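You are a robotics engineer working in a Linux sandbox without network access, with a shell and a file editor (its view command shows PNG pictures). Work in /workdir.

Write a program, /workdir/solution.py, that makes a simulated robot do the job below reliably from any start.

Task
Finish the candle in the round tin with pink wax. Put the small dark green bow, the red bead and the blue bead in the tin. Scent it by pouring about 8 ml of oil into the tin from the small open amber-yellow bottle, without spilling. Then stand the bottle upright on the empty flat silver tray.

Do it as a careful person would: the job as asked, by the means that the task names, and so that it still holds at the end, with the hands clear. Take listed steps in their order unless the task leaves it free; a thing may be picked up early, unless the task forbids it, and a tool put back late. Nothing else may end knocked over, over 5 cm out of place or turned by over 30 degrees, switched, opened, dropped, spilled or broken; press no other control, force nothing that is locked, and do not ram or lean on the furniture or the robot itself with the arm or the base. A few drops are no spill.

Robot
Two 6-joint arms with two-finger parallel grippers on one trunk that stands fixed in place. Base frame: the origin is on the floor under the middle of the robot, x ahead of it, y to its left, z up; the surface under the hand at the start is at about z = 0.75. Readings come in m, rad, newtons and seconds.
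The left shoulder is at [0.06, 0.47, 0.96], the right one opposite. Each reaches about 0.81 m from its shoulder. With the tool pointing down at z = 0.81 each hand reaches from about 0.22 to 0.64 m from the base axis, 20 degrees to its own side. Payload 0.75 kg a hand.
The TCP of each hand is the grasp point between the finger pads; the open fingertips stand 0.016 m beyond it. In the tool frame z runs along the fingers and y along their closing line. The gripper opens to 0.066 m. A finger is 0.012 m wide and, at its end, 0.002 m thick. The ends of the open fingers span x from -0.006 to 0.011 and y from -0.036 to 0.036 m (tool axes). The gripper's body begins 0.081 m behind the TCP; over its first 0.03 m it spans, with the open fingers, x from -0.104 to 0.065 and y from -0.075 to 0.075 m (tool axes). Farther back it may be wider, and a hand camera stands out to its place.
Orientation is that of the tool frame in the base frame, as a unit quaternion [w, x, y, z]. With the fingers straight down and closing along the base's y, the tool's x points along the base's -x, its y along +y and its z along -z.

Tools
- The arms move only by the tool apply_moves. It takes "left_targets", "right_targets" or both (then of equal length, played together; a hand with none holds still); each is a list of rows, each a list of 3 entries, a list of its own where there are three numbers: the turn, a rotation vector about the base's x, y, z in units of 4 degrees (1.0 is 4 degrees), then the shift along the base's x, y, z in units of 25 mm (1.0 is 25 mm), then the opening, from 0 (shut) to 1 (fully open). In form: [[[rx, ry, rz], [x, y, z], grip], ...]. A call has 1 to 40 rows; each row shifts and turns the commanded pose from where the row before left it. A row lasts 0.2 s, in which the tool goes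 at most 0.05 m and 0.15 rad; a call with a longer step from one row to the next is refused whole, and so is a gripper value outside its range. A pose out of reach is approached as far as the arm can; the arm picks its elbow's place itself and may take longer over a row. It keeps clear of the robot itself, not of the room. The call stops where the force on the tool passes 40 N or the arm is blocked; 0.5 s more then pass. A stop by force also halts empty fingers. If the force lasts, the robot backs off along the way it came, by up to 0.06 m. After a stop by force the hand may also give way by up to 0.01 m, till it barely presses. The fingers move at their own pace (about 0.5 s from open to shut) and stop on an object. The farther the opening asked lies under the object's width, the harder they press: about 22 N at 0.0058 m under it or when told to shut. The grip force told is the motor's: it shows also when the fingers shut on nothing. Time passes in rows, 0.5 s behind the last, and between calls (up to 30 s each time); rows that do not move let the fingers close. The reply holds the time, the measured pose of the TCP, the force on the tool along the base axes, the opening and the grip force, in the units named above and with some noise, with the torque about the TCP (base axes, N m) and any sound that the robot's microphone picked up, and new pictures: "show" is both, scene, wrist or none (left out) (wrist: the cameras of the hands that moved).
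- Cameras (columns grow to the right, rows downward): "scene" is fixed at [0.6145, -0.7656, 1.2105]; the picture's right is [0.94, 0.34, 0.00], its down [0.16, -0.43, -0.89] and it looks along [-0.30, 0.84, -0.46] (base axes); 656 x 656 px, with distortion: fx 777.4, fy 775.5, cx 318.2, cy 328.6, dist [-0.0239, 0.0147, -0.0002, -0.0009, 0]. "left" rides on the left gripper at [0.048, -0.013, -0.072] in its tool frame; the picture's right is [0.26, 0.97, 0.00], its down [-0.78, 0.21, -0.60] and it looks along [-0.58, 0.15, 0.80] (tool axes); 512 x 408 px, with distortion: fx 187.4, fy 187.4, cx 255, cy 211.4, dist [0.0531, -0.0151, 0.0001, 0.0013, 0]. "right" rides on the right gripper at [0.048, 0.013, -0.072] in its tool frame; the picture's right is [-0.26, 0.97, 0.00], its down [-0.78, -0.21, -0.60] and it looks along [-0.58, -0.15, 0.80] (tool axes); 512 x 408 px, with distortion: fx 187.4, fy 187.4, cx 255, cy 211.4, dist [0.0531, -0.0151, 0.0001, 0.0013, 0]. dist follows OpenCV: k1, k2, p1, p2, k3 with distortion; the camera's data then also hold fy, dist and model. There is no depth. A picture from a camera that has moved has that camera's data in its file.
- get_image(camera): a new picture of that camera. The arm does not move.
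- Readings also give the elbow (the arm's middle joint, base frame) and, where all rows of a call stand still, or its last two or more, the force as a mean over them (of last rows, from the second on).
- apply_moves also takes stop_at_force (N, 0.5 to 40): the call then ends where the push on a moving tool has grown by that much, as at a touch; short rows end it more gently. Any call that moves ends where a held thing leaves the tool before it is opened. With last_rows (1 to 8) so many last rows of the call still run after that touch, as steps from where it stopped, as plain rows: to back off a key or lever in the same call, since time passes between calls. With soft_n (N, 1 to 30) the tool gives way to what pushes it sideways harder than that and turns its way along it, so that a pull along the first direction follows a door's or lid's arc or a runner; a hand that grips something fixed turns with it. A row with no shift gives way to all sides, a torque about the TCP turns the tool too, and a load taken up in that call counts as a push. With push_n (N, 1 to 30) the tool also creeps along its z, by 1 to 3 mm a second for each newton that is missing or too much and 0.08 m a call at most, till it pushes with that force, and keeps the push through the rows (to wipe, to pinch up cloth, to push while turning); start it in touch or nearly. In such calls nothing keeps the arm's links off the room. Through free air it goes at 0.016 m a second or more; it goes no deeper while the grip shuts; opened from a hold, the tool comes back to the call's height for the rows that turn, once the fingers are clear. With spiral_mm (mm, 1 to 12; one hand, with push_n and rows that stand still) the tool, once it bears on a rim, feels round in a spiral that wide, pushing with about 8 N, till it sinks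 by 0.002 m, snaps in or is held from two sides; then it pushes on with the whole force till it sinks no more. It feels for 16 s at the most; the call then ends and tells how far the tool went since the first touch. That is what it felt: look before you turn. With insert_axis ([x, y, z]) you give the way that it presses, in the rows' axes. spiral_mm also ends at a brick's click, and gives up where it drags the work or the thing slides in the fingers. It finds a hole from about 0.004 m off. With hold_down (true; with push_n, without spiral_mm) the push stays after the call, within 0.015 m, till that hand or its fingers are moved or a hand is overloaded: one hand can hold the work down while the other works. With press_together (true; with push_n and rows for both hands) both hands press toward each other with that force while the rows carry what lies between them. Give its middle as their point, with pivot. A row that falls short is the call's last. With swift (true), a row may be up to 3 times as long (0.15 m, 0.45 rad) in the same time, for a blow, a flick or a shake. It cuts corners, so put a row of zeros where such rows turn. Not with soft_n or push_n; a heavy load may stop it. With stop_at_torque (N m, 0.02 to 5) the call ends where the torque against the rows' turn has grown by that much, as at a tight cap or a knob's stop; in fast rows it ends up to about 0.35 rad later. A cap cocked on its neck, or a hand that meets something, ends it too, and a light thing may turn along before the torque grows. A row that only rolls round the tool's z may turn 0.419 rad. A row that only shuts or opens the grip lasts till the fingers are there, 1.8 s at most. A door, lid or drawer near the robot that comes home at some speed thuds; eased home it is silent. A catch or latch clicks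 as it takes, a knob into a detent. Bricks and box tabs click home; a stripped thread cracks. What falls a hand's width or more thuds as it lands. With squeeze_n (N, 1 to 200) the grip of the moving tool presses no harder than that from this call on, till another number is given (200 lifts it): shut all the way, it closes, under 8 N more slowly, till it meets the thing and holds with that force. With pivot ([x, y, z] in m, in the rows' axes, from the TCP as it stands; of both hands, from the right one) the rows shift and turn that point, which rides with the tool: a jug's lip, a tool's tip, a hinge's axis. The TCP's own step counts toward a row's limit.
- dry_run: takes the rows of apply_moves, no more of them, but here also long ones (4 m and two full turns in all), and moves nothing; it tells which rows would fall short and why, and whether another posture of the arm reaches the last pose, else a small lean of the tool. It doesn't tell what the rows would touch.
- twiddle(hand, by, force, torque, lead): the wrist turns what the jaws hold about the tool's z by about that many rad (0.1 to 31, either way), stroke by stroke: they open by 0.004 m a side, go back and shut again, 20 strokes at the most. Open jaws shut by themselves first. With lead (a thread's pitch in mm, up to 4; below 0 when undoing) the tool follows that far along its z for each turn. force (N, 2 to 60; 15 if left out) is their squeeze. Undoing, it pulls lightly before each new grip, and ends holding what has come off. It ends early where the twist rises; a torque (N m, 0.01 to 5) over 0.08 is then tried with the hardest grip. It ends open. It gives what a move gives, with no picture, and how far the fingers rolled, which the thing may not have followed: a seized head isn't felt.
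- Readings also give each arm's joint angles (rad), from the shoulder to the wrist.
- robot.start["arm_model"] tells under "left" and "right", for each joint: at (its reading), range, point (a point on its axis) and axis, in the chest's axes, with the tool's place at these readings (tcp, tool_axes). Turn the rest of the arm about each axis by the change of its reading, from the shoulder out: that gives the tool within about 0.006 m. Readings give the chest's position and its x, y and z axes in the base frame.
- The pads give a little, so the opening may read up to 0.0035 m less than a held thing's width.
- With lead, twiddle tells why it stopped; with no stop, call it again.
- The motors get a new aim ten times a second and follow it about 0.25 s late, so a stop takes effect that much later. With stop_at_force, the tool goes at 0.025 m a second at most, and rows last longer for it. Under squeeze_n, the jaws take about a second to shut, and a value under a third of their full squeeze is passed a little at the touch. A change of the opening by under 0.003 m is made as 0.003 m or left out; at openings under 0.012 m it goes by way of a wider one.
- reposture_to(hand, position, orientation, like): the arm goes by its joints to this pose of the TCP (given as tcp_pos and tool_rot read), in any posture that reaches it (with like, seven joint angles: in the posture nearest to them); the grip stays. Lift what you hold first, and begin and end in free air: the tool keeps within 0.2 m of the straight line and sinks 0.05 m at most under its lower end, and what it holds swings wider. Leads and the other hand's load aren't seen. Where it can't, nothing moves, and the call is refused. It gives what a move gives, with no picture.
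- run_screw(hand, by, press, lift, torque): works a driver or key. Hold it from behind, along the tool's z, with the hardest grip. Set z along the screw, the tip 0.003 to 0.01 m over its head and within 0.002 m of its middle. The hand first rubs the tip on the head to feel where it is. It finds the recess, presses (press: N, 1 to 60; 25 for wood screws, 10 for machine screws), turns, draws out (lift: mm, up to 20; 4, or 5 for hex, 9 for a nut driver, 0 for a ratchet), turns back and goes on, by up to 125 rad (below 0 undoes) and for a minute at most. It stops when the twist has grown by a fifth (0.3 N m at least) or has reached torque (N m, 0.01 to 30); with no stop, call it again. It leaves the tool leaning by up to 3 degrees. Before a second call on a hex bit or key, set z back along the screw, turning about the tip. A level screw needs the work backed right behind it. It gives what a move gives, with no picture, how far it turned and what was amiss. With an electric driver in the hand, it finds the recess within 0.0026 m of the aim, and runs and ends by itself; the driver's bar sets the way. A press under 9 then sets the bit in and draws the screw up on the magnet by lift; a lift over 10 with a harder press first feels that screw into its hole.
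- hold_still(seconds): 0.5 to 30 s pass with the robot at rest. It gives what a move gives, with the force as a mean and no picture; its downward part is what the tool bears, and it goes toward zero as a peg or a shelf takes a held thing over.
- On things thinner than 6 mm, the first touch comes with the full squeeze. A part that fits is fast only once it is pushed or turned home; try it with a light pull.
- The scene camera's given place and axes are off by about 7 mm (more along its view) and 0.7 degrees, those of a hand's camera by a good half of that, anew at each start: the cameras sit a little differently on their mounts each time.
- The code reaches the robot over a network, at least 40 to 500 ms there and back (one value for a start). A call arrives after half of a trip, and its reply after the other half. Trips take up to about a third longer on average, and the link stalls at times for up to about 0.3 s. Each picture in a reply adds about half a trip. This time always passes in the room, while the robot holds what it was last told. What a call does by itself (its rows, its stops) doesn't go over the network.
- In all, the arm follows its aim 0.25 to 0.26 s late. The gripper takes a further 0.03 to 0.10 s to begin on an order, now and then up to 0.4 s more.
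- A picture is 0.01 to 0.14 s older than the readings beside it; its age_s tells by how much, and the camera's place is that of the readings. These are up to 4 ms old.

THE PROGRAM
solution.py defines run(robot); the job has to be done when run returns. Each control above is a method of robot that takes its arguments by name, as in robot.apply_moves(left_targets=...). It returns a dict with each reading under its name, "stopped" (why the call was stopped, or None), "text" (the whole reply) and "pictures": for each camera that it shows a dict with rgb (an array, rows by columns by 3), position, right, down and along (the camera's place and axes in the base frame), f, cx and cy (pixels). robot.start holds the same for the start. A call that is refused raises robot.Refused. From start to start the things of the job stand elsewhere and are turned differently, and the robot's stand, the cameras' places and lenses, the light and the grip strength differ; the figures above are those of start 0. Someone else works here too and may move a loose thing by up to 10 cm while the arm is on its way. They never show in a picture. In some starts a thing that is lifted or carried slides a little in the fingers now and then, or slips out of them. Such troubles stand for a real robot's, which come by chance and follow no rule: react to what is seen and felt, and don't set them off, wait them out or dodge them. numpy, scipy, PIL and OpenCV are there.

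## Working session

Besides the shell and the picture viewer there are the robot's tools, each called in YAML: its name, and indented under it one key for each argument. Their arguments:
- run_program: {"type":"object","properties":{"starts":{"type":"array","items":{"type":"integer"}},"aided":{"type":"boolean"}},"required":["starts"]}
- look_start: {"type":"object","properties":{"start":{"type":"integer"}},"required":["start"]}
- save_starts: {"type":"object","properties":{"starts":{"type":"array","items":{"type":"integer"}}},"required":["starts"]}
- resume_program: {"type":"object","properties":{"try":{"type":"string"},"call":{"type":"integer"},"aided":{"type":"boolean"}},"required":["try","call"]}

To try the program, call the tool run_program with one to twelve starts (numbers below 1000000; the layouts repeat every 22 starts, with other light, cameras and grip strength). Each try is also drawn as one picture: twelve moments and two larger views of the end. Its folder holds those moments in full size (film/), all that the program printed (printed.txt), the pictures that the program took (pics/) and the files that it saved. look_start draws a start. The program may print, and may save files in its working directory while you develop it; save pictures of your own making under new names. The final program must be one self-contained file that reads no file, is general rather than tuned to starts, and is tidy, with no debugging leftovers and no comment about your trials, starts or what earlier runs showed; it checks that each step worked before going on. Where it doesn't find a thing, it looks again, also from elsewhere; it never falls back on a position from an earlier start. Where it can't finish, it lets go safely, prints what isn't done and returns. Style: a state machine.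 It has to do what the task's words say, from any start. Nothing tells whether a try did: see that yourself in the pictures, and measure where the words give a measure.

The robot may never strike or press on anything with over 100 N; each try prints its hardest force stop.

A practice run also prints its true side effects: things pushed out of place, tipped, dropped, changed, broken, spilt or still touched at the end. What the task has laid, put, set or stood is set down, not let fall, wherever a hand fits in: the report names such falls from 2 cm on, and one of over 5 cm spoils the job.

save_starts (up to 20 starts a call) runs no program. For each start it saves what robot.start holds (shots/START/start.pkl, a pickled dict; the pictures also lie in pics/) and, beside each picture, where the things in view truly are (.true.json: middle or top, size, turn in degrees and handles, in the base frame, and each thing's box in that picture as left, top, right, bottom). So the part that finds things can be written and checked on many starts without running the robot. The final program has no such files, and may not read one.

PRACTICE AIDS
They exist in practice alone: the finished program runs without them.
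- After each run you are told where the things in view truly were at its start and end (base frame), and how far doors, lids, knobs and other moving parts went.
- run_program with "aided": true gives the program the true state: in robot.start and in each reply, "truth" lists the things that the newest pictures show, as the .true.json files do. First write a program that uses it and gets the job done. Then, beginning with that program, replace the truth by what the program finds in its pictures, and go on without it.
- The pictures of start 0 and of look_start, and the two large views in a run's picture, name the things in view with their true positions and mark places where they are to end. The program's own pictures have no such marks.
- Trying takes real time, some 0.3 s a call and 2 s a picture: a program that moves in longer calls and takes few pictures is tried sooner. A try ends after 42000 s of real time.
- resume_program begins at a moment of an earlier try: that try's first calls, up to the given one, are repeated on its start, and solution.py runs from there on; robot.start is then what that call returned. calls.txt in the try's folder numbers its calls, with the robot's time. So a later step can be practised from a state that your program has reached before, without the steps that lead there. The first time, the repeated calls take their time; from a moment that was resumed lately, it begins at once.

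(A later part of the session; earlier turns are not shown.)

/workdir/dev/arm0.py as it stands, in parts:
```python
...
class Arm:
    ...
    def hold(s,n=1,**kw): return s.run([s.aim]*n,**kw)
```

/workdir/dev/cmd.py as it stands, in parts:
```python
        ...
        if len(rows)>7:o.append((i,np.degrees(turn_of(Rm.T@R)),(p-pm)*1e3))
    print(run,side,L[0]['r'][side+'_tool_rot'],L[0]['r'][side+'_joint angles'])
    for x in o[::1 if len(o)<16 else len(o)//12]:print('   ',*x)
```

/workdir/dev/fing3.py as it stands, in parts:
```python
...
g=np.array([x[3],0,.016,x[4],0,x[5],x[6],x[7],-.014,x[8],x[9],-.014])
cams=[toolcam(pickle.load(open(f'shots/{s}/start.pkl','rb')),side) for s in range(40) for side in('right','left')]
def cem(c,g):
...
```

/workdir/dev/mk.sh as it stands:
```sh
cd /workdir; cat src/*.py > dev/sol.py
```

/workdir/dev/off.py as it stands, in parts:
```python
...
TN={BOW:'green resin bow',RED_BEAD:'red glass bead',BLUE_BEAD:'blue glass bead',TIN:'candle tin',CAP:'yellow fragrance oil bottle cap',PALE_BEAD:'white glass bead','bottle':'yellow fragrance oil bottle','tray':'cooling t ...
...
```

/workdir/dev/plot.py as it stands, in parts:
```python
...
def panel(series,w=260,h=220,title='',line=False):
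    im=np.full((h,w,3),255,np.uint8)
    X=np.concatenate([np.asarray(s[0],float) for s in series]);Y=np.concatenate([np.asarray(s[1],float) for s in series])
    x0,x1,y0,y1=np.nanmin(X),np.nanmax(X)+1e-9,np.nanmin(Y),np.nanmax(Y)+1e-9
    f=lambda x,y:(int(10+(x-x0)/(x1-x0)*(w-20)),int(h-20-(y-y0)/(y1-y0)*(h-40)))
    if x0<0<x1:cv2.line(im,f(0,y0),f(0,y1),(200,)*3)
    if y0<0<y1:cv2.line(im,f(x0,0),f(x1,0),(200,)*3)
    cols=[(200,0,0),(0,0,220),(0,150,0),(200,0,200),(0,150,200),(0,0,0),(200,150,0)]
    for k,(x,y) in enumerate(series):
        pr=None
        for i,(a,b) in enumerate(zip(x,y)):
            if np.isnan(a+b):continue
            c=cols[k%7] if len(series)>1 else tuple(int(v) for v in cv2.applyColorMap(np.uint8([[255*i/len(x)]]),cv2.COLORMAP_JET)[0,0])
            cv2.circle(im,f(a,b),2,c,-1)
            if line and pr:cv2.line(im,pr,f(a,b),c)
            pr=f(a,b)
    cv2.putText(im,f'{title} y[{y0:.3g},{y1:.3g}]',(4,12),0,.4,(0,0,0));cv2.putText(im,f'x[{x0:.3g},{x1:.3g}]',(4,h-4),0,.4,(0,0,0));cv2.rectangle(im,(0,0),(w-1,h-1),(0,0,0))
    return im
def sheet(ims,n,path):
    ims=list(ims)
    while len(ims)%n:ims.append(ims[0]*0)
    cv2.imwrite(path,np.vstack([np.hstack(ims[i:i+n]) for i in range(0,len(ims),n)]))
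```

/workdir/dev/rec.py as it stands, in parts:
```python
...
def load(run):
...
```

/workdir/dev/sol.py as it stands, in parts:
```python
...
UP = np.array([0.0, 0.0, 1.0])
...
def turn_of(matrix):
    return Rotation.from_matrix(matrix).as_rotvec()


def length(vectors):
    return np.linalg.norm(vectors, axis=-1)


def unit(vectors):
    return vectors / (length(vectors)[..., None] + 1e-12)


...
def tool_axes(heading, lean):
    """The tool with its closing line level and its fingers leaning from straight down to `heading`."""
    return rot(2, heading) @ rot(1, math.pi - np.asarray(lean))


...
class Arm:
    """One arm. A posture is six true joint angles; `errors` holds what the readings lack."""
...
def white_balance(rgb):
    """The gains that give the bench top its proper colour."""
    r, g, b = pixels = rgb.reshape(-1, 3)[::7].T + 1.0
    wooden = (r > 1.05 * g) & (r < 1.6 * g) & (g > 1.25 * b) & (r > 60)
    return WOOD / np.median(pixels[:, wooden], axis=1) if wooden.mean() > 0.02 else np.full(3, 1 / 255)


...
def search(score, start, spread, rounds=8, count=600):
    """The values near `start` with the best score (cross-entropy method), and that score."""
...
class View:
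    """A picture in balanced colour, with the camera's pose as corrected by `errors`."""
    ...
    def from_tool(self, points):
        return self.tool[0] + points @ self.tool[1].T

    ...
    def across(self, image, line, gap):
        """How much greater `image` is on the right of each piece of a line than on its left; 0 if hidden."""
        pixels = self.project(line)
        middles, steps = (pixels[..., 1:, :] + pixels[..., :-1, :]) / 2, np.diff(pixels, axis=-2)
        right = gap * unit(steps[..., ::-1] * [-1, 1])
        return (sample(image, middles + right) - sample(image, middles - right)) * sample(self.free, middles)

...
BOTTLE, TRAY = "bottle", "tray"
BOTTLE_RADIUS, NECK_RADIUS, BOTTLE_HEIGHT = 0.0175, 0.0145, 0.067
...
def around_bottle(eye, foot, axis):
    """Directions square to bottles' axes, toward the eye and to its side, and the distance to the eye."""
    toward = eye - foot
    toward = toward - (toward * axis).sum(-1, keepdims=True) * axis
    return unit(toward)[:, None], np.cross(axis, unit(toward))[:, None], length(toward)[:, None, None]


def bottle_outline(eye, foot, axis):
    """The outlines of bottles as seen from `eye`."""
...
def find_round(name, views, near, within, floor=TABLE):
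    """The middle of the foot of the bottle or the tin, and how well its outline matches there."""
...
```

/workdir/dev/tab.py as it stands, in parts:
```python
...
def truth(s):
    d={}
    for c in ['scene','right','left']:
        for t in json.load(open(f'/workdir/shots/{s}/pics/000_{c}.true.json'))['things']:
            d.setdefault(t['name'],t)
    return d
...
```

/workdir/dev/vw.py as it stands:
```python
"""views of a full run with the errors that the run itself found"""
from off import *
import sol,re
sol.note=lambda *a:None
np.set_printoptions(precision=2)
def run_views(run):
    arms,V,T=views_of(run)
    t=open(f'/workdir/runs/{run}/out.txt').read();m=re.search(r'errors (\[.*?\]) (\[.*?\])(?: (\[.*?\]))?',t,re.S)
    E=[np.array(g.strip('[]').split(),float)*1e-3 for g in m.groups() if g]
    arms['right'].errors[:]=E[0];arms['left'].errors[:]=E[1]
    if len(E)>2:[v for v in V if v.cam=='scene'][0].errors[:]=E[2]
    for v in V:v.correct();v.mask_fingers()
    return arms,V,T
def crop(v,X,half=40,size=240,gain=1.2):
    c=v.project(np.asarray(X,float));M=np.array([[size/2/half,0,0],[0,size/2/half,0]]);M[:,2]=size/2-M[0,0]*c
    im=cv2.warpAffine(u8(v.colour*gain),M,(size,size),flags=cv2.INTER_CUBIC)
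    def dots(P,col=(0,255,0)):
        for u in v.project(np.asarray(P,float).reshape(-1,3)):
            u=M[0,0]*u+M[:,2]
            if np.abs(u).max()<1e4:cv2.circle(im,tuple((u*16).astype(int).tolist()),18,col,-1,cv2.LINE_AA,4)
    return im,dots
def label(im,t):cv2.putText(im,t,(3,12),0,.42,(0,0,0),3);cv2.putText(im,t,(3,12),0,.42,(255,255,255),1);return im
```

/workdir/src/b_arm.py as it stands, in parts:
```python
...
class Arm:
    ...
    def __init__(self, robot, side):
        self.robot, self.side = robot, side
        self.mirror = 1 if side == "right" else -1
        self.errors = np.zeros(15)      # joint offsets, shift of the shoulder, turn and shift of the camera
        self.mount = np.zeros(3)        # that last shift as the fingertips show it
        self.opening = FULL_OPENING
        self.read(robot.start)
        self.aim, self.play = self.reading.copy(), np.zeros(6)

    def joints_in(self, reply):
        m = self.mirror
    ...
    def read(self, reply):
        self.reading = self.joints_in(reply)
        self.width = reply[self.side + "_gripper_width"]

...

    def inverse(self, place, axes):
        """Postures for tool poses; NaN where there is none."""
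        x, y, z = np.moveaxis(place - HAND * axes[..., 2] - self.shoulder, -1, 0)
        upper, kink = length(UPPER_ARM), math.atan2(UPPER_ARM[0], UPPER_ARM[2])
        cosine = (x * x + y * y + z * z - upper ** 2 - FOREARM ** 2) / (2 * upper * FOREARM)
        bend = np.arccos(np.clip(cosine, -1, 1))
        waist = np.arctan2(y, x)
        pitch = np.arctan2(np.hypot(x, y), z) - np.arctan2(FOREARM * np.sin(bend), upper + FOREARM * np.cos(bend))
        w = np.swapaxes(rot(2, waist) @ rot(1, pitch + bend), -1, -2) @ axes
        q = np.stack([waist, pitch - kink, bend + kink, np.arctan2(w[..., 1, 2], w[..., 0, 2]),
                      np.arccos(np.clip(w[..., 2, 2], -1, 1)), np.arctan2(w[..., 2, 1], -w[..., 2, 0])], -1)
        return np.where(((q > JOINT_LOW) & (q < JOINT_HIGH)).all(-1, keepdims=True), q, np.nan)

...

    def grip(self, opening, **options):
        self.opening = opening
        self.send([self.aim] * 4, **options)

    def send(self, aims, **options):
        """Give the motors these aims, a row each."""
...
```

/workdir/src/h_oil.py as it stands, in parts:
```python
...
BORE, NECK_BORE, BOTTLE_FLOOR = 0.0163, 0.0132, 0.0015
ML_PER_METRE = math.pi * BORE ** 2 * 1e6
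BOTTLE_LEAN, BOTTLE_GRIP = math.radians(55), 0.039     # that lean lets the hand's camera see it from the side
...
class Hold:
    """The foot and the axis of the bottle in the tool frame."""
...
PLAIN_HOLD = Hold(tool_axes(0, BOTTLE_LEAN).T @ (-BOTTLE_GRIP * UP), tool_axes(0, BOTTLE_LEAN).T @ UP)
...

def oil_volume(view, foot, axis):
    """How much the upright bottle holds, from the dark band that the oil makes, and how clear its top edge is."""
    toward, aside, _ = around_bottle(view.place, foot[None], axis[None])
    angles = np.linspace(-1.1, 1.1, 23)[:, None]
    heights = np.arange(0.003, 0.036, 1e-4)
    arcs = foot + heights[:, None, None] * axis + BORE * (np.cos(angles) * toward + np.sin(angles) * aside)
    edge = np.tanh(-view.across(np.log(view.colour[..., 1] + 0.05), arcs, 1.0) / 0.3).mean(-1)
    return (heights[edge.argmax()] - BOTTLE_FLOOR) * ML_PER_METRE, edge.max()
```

View /workdir/viz/a.png

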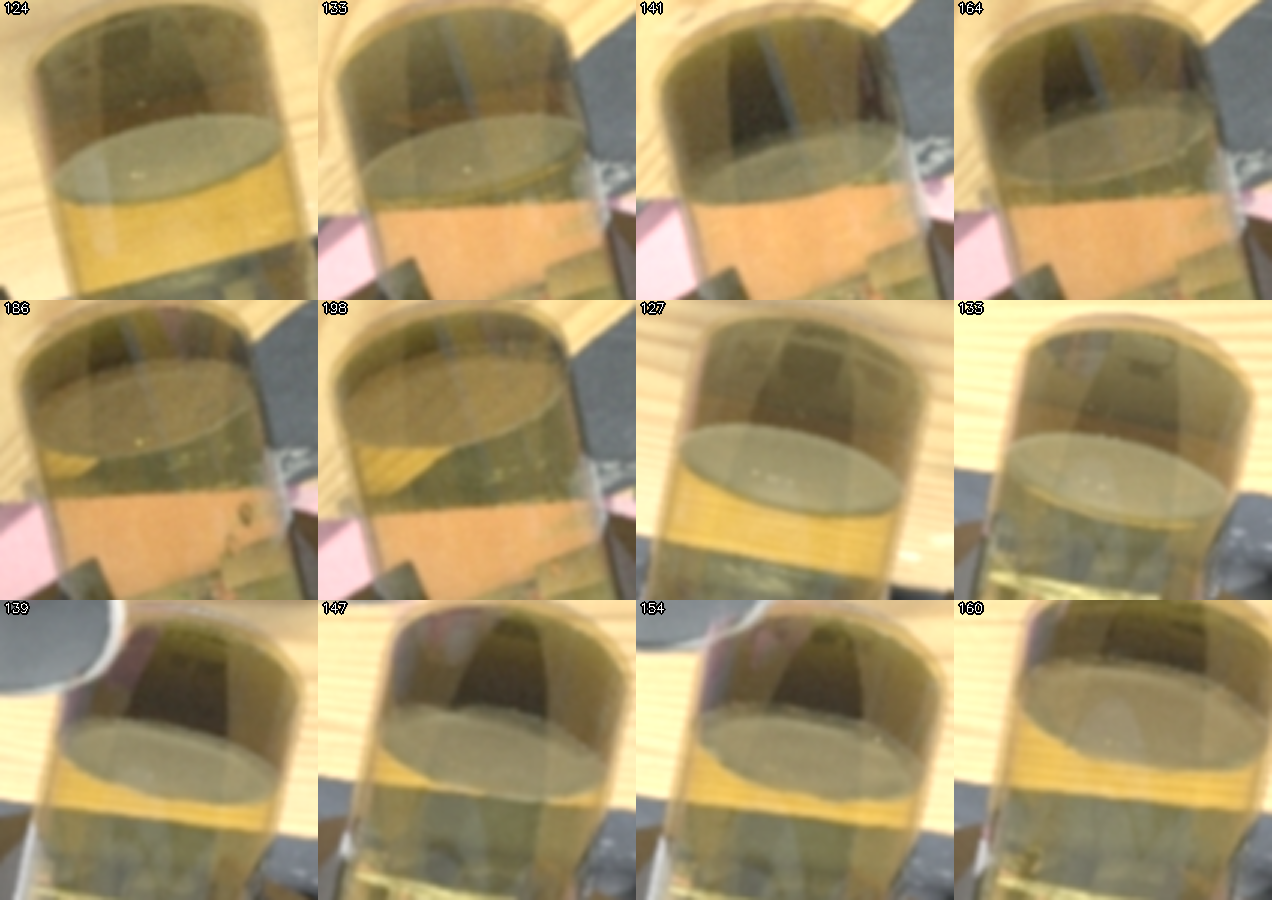

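```bash
cd /workdir; python3 - <<'E'
import pickle,numpy as np
Q=np.array([pickle.load(open(f'shots/{s}/start.pkl','rb'))[k+'_tool_rot'] for s in range(40) for k in('left','right')]);print(Q.min(0),Q.max(0))
s=open('src/b_arm.py').read()
s=s.replace('''        self.aim, self.play = self.reading.copy(), np.zeros(6)

    def joints_in''','''        place, axes = self.pose
        if length(turn_of(axes @ tool_axes(0, 0).T)) < 0.03:
            axes = tool_axes(0, 0)      # it has been told to point straight down and only sags
        self.aim, self.play = self.solve(place, axes), np.zeros(6)

    def joints_in''')
s=s.replace('''    def inverse(self, place, axes):
        """Postures for tool poses; NaN where there is none."""
''','''    def solve(self, place, axes):
        """Postures for tool poses, within the joints' ranges or not."""
''')
s=s.replace('''        q = np.stack([waist, pitch - kink, bend + kink, np.arctan2(w[..., 1, 2], w[..., 0, 2]),
                      np.arccos(np.clip(w[..., 2, 2], -1, 1)), np.arctan2(w[..., 2, 1], -w[..., 2, 0])], -1)
''','''        return np.stack([waist, pitch - kink, bend + kink, np.arctan2(w[..., 1, 2], w[..., 0, 2]),
                         np.arccos(np.clip(w[..., 2, 2], -1, 1)), np.arctan2(w[..., 2, 1], -w[..., 2, 0])], -1)

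    def inverse(self, place, axes):
        """Postures for tool poses; NaN where there is none."""
        q = self.solve(place, axes)
''')
s=s.replace('''    def grip(self''','''    def roll(self, angle, spin):
        """Turn the last joint alone."""
        self.send(self.aim + np.outer(np.linspace(0, angle, 2 + int(abs(angle) / spin / 0.2))[1:], np.eye(6)[5]))

    def wait(self, seconds):
        self.send([self.aim] * round(seconds / 0.2))

    def grip(self''')
open('src/b_arm.py','w').write(s)
s=open('src/h_oil.py').read()
a=s.index('def oil_volume')
s=s[:a]+'''def bottle_arcs(eye, foot, axis, height, radius, side):
    """Arcs on the near (side 1) or far (-1) side of bottles, with the way to the foot on their left as seen from `eye`."""
    toward, aside, _ = around_bottle(eye, foot, axis)
    angles = np.linspace(1.15, -1.15, 17)[:, None]
    return (foot + height * axis)[:, None] + radius * (side * np.cos(angles) * toward + np.sin(angles) * aside)


def fit_hold(view, hold, spread):
    """The bottle's pose in the tool frame from close by, and how well it matches.

    `spread` is how far it may be from `hold`: shifted onward, aside and up, and tipped onward and aside."""
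    frame = np.array([np.cross([0, 1, 0], hold.axis), [0, 1, 0], hold.axis])
    light = np.log(view.colour[..., 1] + 0.05)

    def poses(trials):
        tipped = trials[:, 3:] @ frame[:2]
        return hold.foot + trials[:, :3] @ frame - BOTTLE_GRIP * tipped, unit(hold.axis + tipped)

    def score(trials, coarse):
        foot, axis = poses(trials)
        foot, axis, gap = view.from_tool(foot), axis @ view.tool[1].T, 1.2 + 3 * coarse
        sides = np.tanh(-view.across(view.yellow, bottle_outline(view.place, foot, axis), gap) / 0.2)
        mouth = np.tanh(-view.across(view.yellow, bottle_arcs(view.place, foot, axis, BOTTLE_HEIGHT, NECK_RADIUS, -1), gap) / 0.12)
        floor = np.tanh(view.across(-light, bottle_arcs(view.place, foot, axis, BOTTLE_FLOOR, BORE, 1), gap) / 0.5)
        return 0.65 * sides.mean(-1) + 0.1 * mouth.mean(-1) + 0.25 * floor.mean(-1) - 0.006 * ((trials / spread) ** 2).sum(-1)

    best, match = search(score, np.zeros(5), spread, 12, 800)
    foot, axis = poses(best[None])
    return Hold(foot[0], axis[0]), match


def oil_profile(views, hold):
    """For each volume that the upright bottle may hold, how well the outline of its surface matches."""
    heights = np.arange(0.002, 0.036, 1e-4)[:, None]
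    total = []
    for view in views:
        foot, axis = view.from_tool(hold.foot[None]), hold.axis[None] @ view.tool[1].T
        light = np.log(view.colour + 0.05)
        near, far = (np.stack([view.across(light[..., i].copy(), bottle_arcs(view.place, foot, axis, heights, BORE, side), 1.0)
                               for i in range(3)], -1) for side in (1, -1))
        total.append([np.tanh(near[..., 1] / 0.15).mean(-1), np.tanh(near[..., 2] / 0.15).mean(-1), np.tanh(length(far) / 0.2).mean(-1), np.tanh((far[..., 0] - far[..., 2]) / 0.1).mean(-1)])
    return (heights[:, 0] - BOTTLE_FLOOR) * ML_PER_METRE, np.mean(total, 0)


def oil_volume(view, foot, axis):
    return 0, 0


'''
open('src/h_oil.py','w').write(s)
E
sh dev/mk.sh; cat > dev/t10.py <<'E'
from vw import *
from plot import panel
np.set_printoptions(precision=1)
ims=[];pl=[]
for run,idx in(('010_start44',(124,141,164,198)),('010_start45',(127,133,147,160))):
    arms,V,T=run_views(run);h=PLAIN_HOLD;L=load(run)
    for v in [v for v in V if v.arm and v.tag[:3] in('gra','pou')][1:]:
        if v.tool[1][2]@PLAIN_HOLD.axis<.9:continue
        h,m=fit_hold(v,h,np.array([.004,.002,.003,.04,.02]));F=np.array([np.cross([0,1,0],PLAIN_HOLD.axis),[0,1,0],PLAIN_HOLD.axis])
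        vol,P=oil_profile([v],h);t={t['name']:t for t in v.truth}[TN['bottle']]
        print(v.i,F@(h.foot+.0335*h.axis)*1e3,np.degrees(F@h.axis)[:2],'%.2f'%m,'true',F@((t['centre']-v.tool[0])@v.tool[1])*1e3,vol[P.argmax(1)],P.max(1).round(2)*100)
        if v.i in idx:
            f,a=v.from_tool(h.foot[None]),h.axis[None]@v.tool[1].T
            im,d=crop(v,f[0]+.033*a[0],100,320,1.4);d(bottle_outline(v.place,f,a),(0,0,255));d(bottle_arcs(v.place,f,a,BOTTLE_HEIGHT,NECK_RADIUS,-1)[:,::2]);d(bottle_arcs(v.place,f,a,BOTTLE_FLOOR,BORE,1)[:,::2]);ims.append(label(im,str(v.i)))
            pl.append(panel([(vol[:250],p[:250]) for p in P],320,180,str(v.i),True))
cv2.imwrite('viz/a.png',np.vstack([np.hstack(x) for x in(ims[:4],pl[:4],ims[4:],pl[4:])]))
E
sed -i 's/cv2.circle(im,f(a,b),2,c,-1)/line or cv2.circle(im,f(a,b),2,c,-1)/' dev/plot.py; python3 dev/t10.py
```

```text
[-0.006 -0.002  1.    -0.005] [-0.002  0.002  1.     0.007]
124 [-3.7  0.9 -4.5] [ 0.8 -0.1] 0.55 true [-3.3  1.9 -6.3] [10.5 10.5 22.  10.9] [87. 91. 97. 99.]
129 [-1.8 -2.6 -6.3] [1.3 0.1] 0.41 true [-1.2 -1.2 -8. ] [10.4 10.4 11.5 10.9] [82. 85. 92. 99.]
132 [-1.9 -0.9 -5.6] [1.3 0. ] 0.47 true [-1.5  2.4 -9. ] [10.4 10.4 13.  10.4] [93. 95. 77. 87.]
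133 [-2.1 -0.6 -5.6] [ 1.4 -0.3] 0.47 true [-1.5  2.4 -9. ] [10.4 10.4 12.9 10.4] [91. 92. 76. 86.]
141 [-1.6 -0.7 -4.4] [ 1.  -0.1] 0.51 true [-1.4  2.7 -7.1] [10.4 10.3 10.5 10.3] [68. 66. 89. 83.]
149 [-1.4 -0.9 -5. ] [1.1 0.1] 0.52 true [-1.2  2.1 -7.8] [ 9.9 11.2 10.4 10.4] [69. 66. 90. 83.]
158 [-1.7 -1.1 -5.9] [1.5 0.8] 0.49 true [-1.6  1.9 -9.2] [10.  10.   9.2  8.8] [56. 55. 83. 81.]
164 [-1.3 -0.9 -5.2] [1.  0.6] 0.51 true [-1.7  1.5 -8.2] [9.3 9.1 8.3 8.3] [60. 59. 84. 58.]
170 [-1.8 -1.  -5.1] [1.  0.3] 0.52 true [-2.   2.1 -7.8] [ 7.8  7.8  7.4 10.9] [56. 54. 83. 49.]
178 [-1.9 -0.9 -6.2] [1.4 0.2] 0.51 true [-1.9  1.3 -8.5] [7.1 7.2 6.3 9.8] [64. 63. 82. 45.]
186 [-1.9 -0.6 -5.7] [0.8 0.1] 0.52 true [-1.6  2.  -8.6] [ 4.8  4.8  5.  10. ] [79. 71. 92. 50.]
192 [-2.  -0.6 -5.8] [ 0.9 -0.3] 0.50 true [-1.3  2.  -9. ] [ 5.7  5.7  4.8 10.9] [57. 51. 88. 48.]
198 [-1.9 -1.  -5.4] [ 0.9 -0.1] 0.52 true [-2.2  1.7 -8.4] [18.9  2.9  3.3 11.9] [57. 55. 90. 55.]
205 [-2.2 -0.7 -5.6] [0.7 0.2] 0.51 true [-1.8  1.9 -8.9] [3.7 3.6 1.4 9.4] [62. 55. 93. 61.]
127 [-2.9 -1.1 -2.9] [ 1.  -0.1] 0.51 true [-7.7  0.1 -5.4] [10.4 10.4 11.5 10.9] [90. 94. 95. 99.]
129 [-3.1  0.6 -1.2] [0.8 0.2] 0.42 true [-8.   1.5 -3.7] [10.4 10.4 11.6 10.9] [92. 94. 94. 99.]
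132 [-3.2  0.7 -2.6] [-0.2 -0.2] 0.48 true [-8.6  1.4 -3.9] [10.6 10.6 11.9 10.4] [91. 96. 90. 79.]
133 [-3.1  0.6 -2.4] [-0.3 -0.2] 0.50 true [-8.   0.5 -4. ] [10.6 10.6 11.9 10.4] [91. 96. 90. 80.]
139 [-3.7  0.6 -2.8] [ 0.4 -0. ] 0.43 true [-8.8  0.9 -4.4] [9.5 9.4 9.4 9.8] [85. 81. 92. 98.]
147 [-7.2  0.3 -2.8] [0.2 0.2] 0.48 true [-12.6   0.9  -4.9] [9.3 9.3 9.6 9.5] [73. 76. 90. 61.]
154 [-6.8  0.1 -1.3] [ 0.2 -0.2] 0.43 true [-11.5   0.3  -3.4] [8.1 8.1 8.  8.3] [73. 76. 93. 98.]
160 [-10.6   0.9  -1.9] [3.1 0.7] 0.45 true [-15.3   1.1  -3.8] [5.7 5.7 6.4 6.9] [77. 77. 89. 98.]
```

View /workdir/viz/a.png

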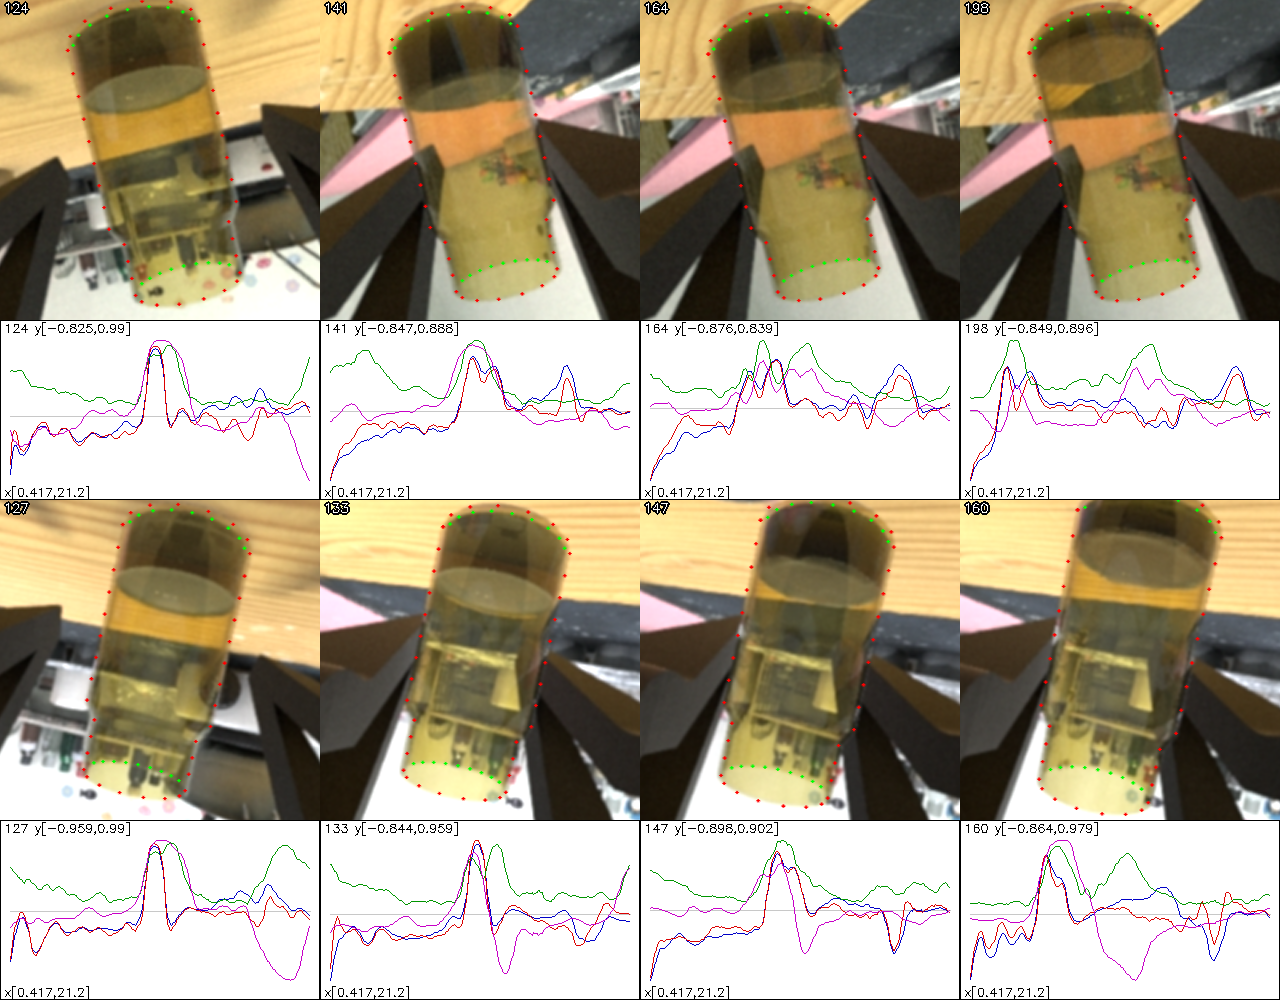

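```bash
cd /workdir; cp solution.py dev/wrapper.py; cat > solution.py <<'E'
import sys
sys.path.insert(0,'/workdir/dev')
from sol import *
def run(robot):
    a=Arm(robot,'right');a.opening=0
    a.roll(-math.radians(150),.45);a.wait(6);a.roll(math.radians(150),.45);a.wait(3);robot.get_image(camera='right')
E
```

```text
(no output)
```

resume_program:
  try: "010_start44"
  call: 130
  aided: true

```text
start 44: the program ran to its end; ended at 201 s after 5 calls; force stops 0; side effects: spilled 11 ml or g; oil bottle is still touched; something was spilt; picture: runs/011_start44/film.png
truly, at the start (base frame, m): green resin bow middle [0.487, -0.269, 0.752], turned -42.0 degrees; candle tin middle [0.537, -0.193, 0.763], turned 66.0 degrees; red glass bead middle [0.297, -0.093, 0.757], turned 19.0 degrees; blue glass bead middle [0.529, -0.322, 0.757], turned 5.0 degrees; yellow fragrance oil bottle middle [0.405, -0.031, 0.783], turned -56.0 degrees; cooling tray middle [0.412, 0.181, 0.756], turned 101.0 degrees; yellow fragrance oil bottle cap middle [0.36, -0.09, 0.757], turned -90.0 degrees; white glass bead middle [0.48, -0.31, 0.757], turned -90.0 degrees; hot plate dial middle [0.625, -0.021, 0.778], turned to 0.0 degrees (shut 0.0, open 243.0); steel stirring spoon middle [0.678, 0.011, 0.858], turned 28.0 degrees; steel melting pot middle [0.669, 0.029, 0.85], turned -97.0 degrees; hot plate middle [0.71, 0.016, 0.785], turned -91.0 degrees; blue socket button middle [0.676, 0.242, 0.781], slid to -0.0 (shut 0.0, open 0.003); tweezers leaf middle [0.655, -0.4, 0.755], turned to -0.0 degrees (shut 6.0, open 0.0); steel tweezers middle [0.668, -0.408, 0.754], turned 1.0 degrees; hot plate plug middle [0.712, 0.22, 0.791], turned -95.0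 degrees
truly, at the end (base frame, m): green resin bow middle [0.537, -0.184, 0.758], turned -39.0 degrees; candle tin middle [0.536, -0.194, 0.763], turned 65.0 degrees; red glass bead middle [0.535, -0.209, 0.761], turned 0.0 degrees; blue glass bead middle [0.551, -0.197, 0.761], turned -36.0 degrees; yellow fragrance oil bottle middle [0.407, -0.028, 0.833], turned -56.0 degrees; cooling tray middle [0.412, 0.181, 0.756], turned 101.0 degrees; yellow fragrance oil bottle cap middle [0.36, -0.09, 0.757], turned -90.0 degrees; hot plate dial middle [0.625, -0.021, 0.778], turned to 0.0 degrees (shut 0.0, open 243.0); steel stirring spoon middle [0.678, 0.011, 0.858], turned 28.0 degrees; steel melting pot middle [0.669, 0.029, 0.85], turned -97.0 degrees; white glass bead middle [0.48, -0.31, 0.757], turned -90.0 degrees; hot plate middle [0.71, 0.016, 0.785], turned -91.0 degrees; blue socket button middle [0.676, 0.242, 0.781], slid to -0.0 (shut 0.0, open 0.003); hot plate plug middle [0.712, 0.22, 0.791], turned -95.0 degrees; yellow socket button middle [0.681, 0.299, 0.781], slid to -0.0 (shut 0.0, open 0.003); silicone heart mould middle [0.806, -0.204, 0.766], turned -86.0 degrees
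truly, parts that move: hot plate dial turns from 0 (shut) to 243 (open) degrees: 0 at the start, 0 to 0 on the way, 0 at the end; blue socket button slides from 0 (shut) to 3 (open) mm: -0 at the start, -0 to -0 on the way, -0 at the end; tweezers leaf turns from 6 (shut) to 0 (open) degrees: -0 at the start, -0 to -0 on the way, -0 at the end; pink table drawer slides from 0 (shut) to 210 (open) mm: 0 at the start, 0 to 0 on the way, 0 at the end; yellow socket button slides from 0 (shut) to 3 (open) mm: -0 at the start, -0 to -0 on the way, -0 at the end
```

```bash
cd /workdir; cp dev/wrapper.py solution.py; cat > dev/t11.py <<'E'
from vw import *
ims=[];o=[]
for s in range(40):
    st=pickle.load(open(f'shots/{s}/start.pkl','rb'));p=st['pictures']['scene'];v=View(p,white_balance(p['rgb']),np.zeros(6));c=np.array(truth(s)[TN['bottle']]['centre'])
    f,m=find_round(BOTTLE,[v],c,.05);hs=np.arange(-.004,.04,2e-4)[:,None];L=np.log(v.colour[...,1]+.05)
    e=v.across(L,bottle_arcs(v.place,f[None],UP[None],hs,BORE,1),1.).mean(-1)
    lo=hs[:50,0][e[:50].argmin()];e2=v.across(L,bottle_arcs(v.place,f[None],UP[None],hs,BORE,-1),1.).mean(-1);k=50+(e[50:]*2+e2[50:]).argmax();o.append('%d:%.1f'%(s,(hs[k,0]-lo)*ML_PER_METRE))
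    ims.append(label(crop(v,f+.03*UP,42,126,1.3)[0],o[-1]))
print(' '.join(o));sheet(ims,10,'viz/a.png')
E
python3 dev/t11.py
```

```text
0:10.0 1:9.8 2:10.9 3:11.0 4:11.4 5:13.4 6:11.0 7:13.2 8:10.0 9:13.0 10:10.4 11:10.2 12:10.4 13:10.2 14:10.9 15:13.2 16:13.7 17:12.2 18:10.0 19:10.4 20:9.7 21:12.9 22:10.2 23:10.2 24:11.4 25:10.0 26:15.0 27:10.4 28:10.4 29:14.9 30:10.4 31:13.2 32:10.4 33:10.0 34:11.0 35:10.0 36:9.7 37:10.2 38:11.0 39:9.7
```

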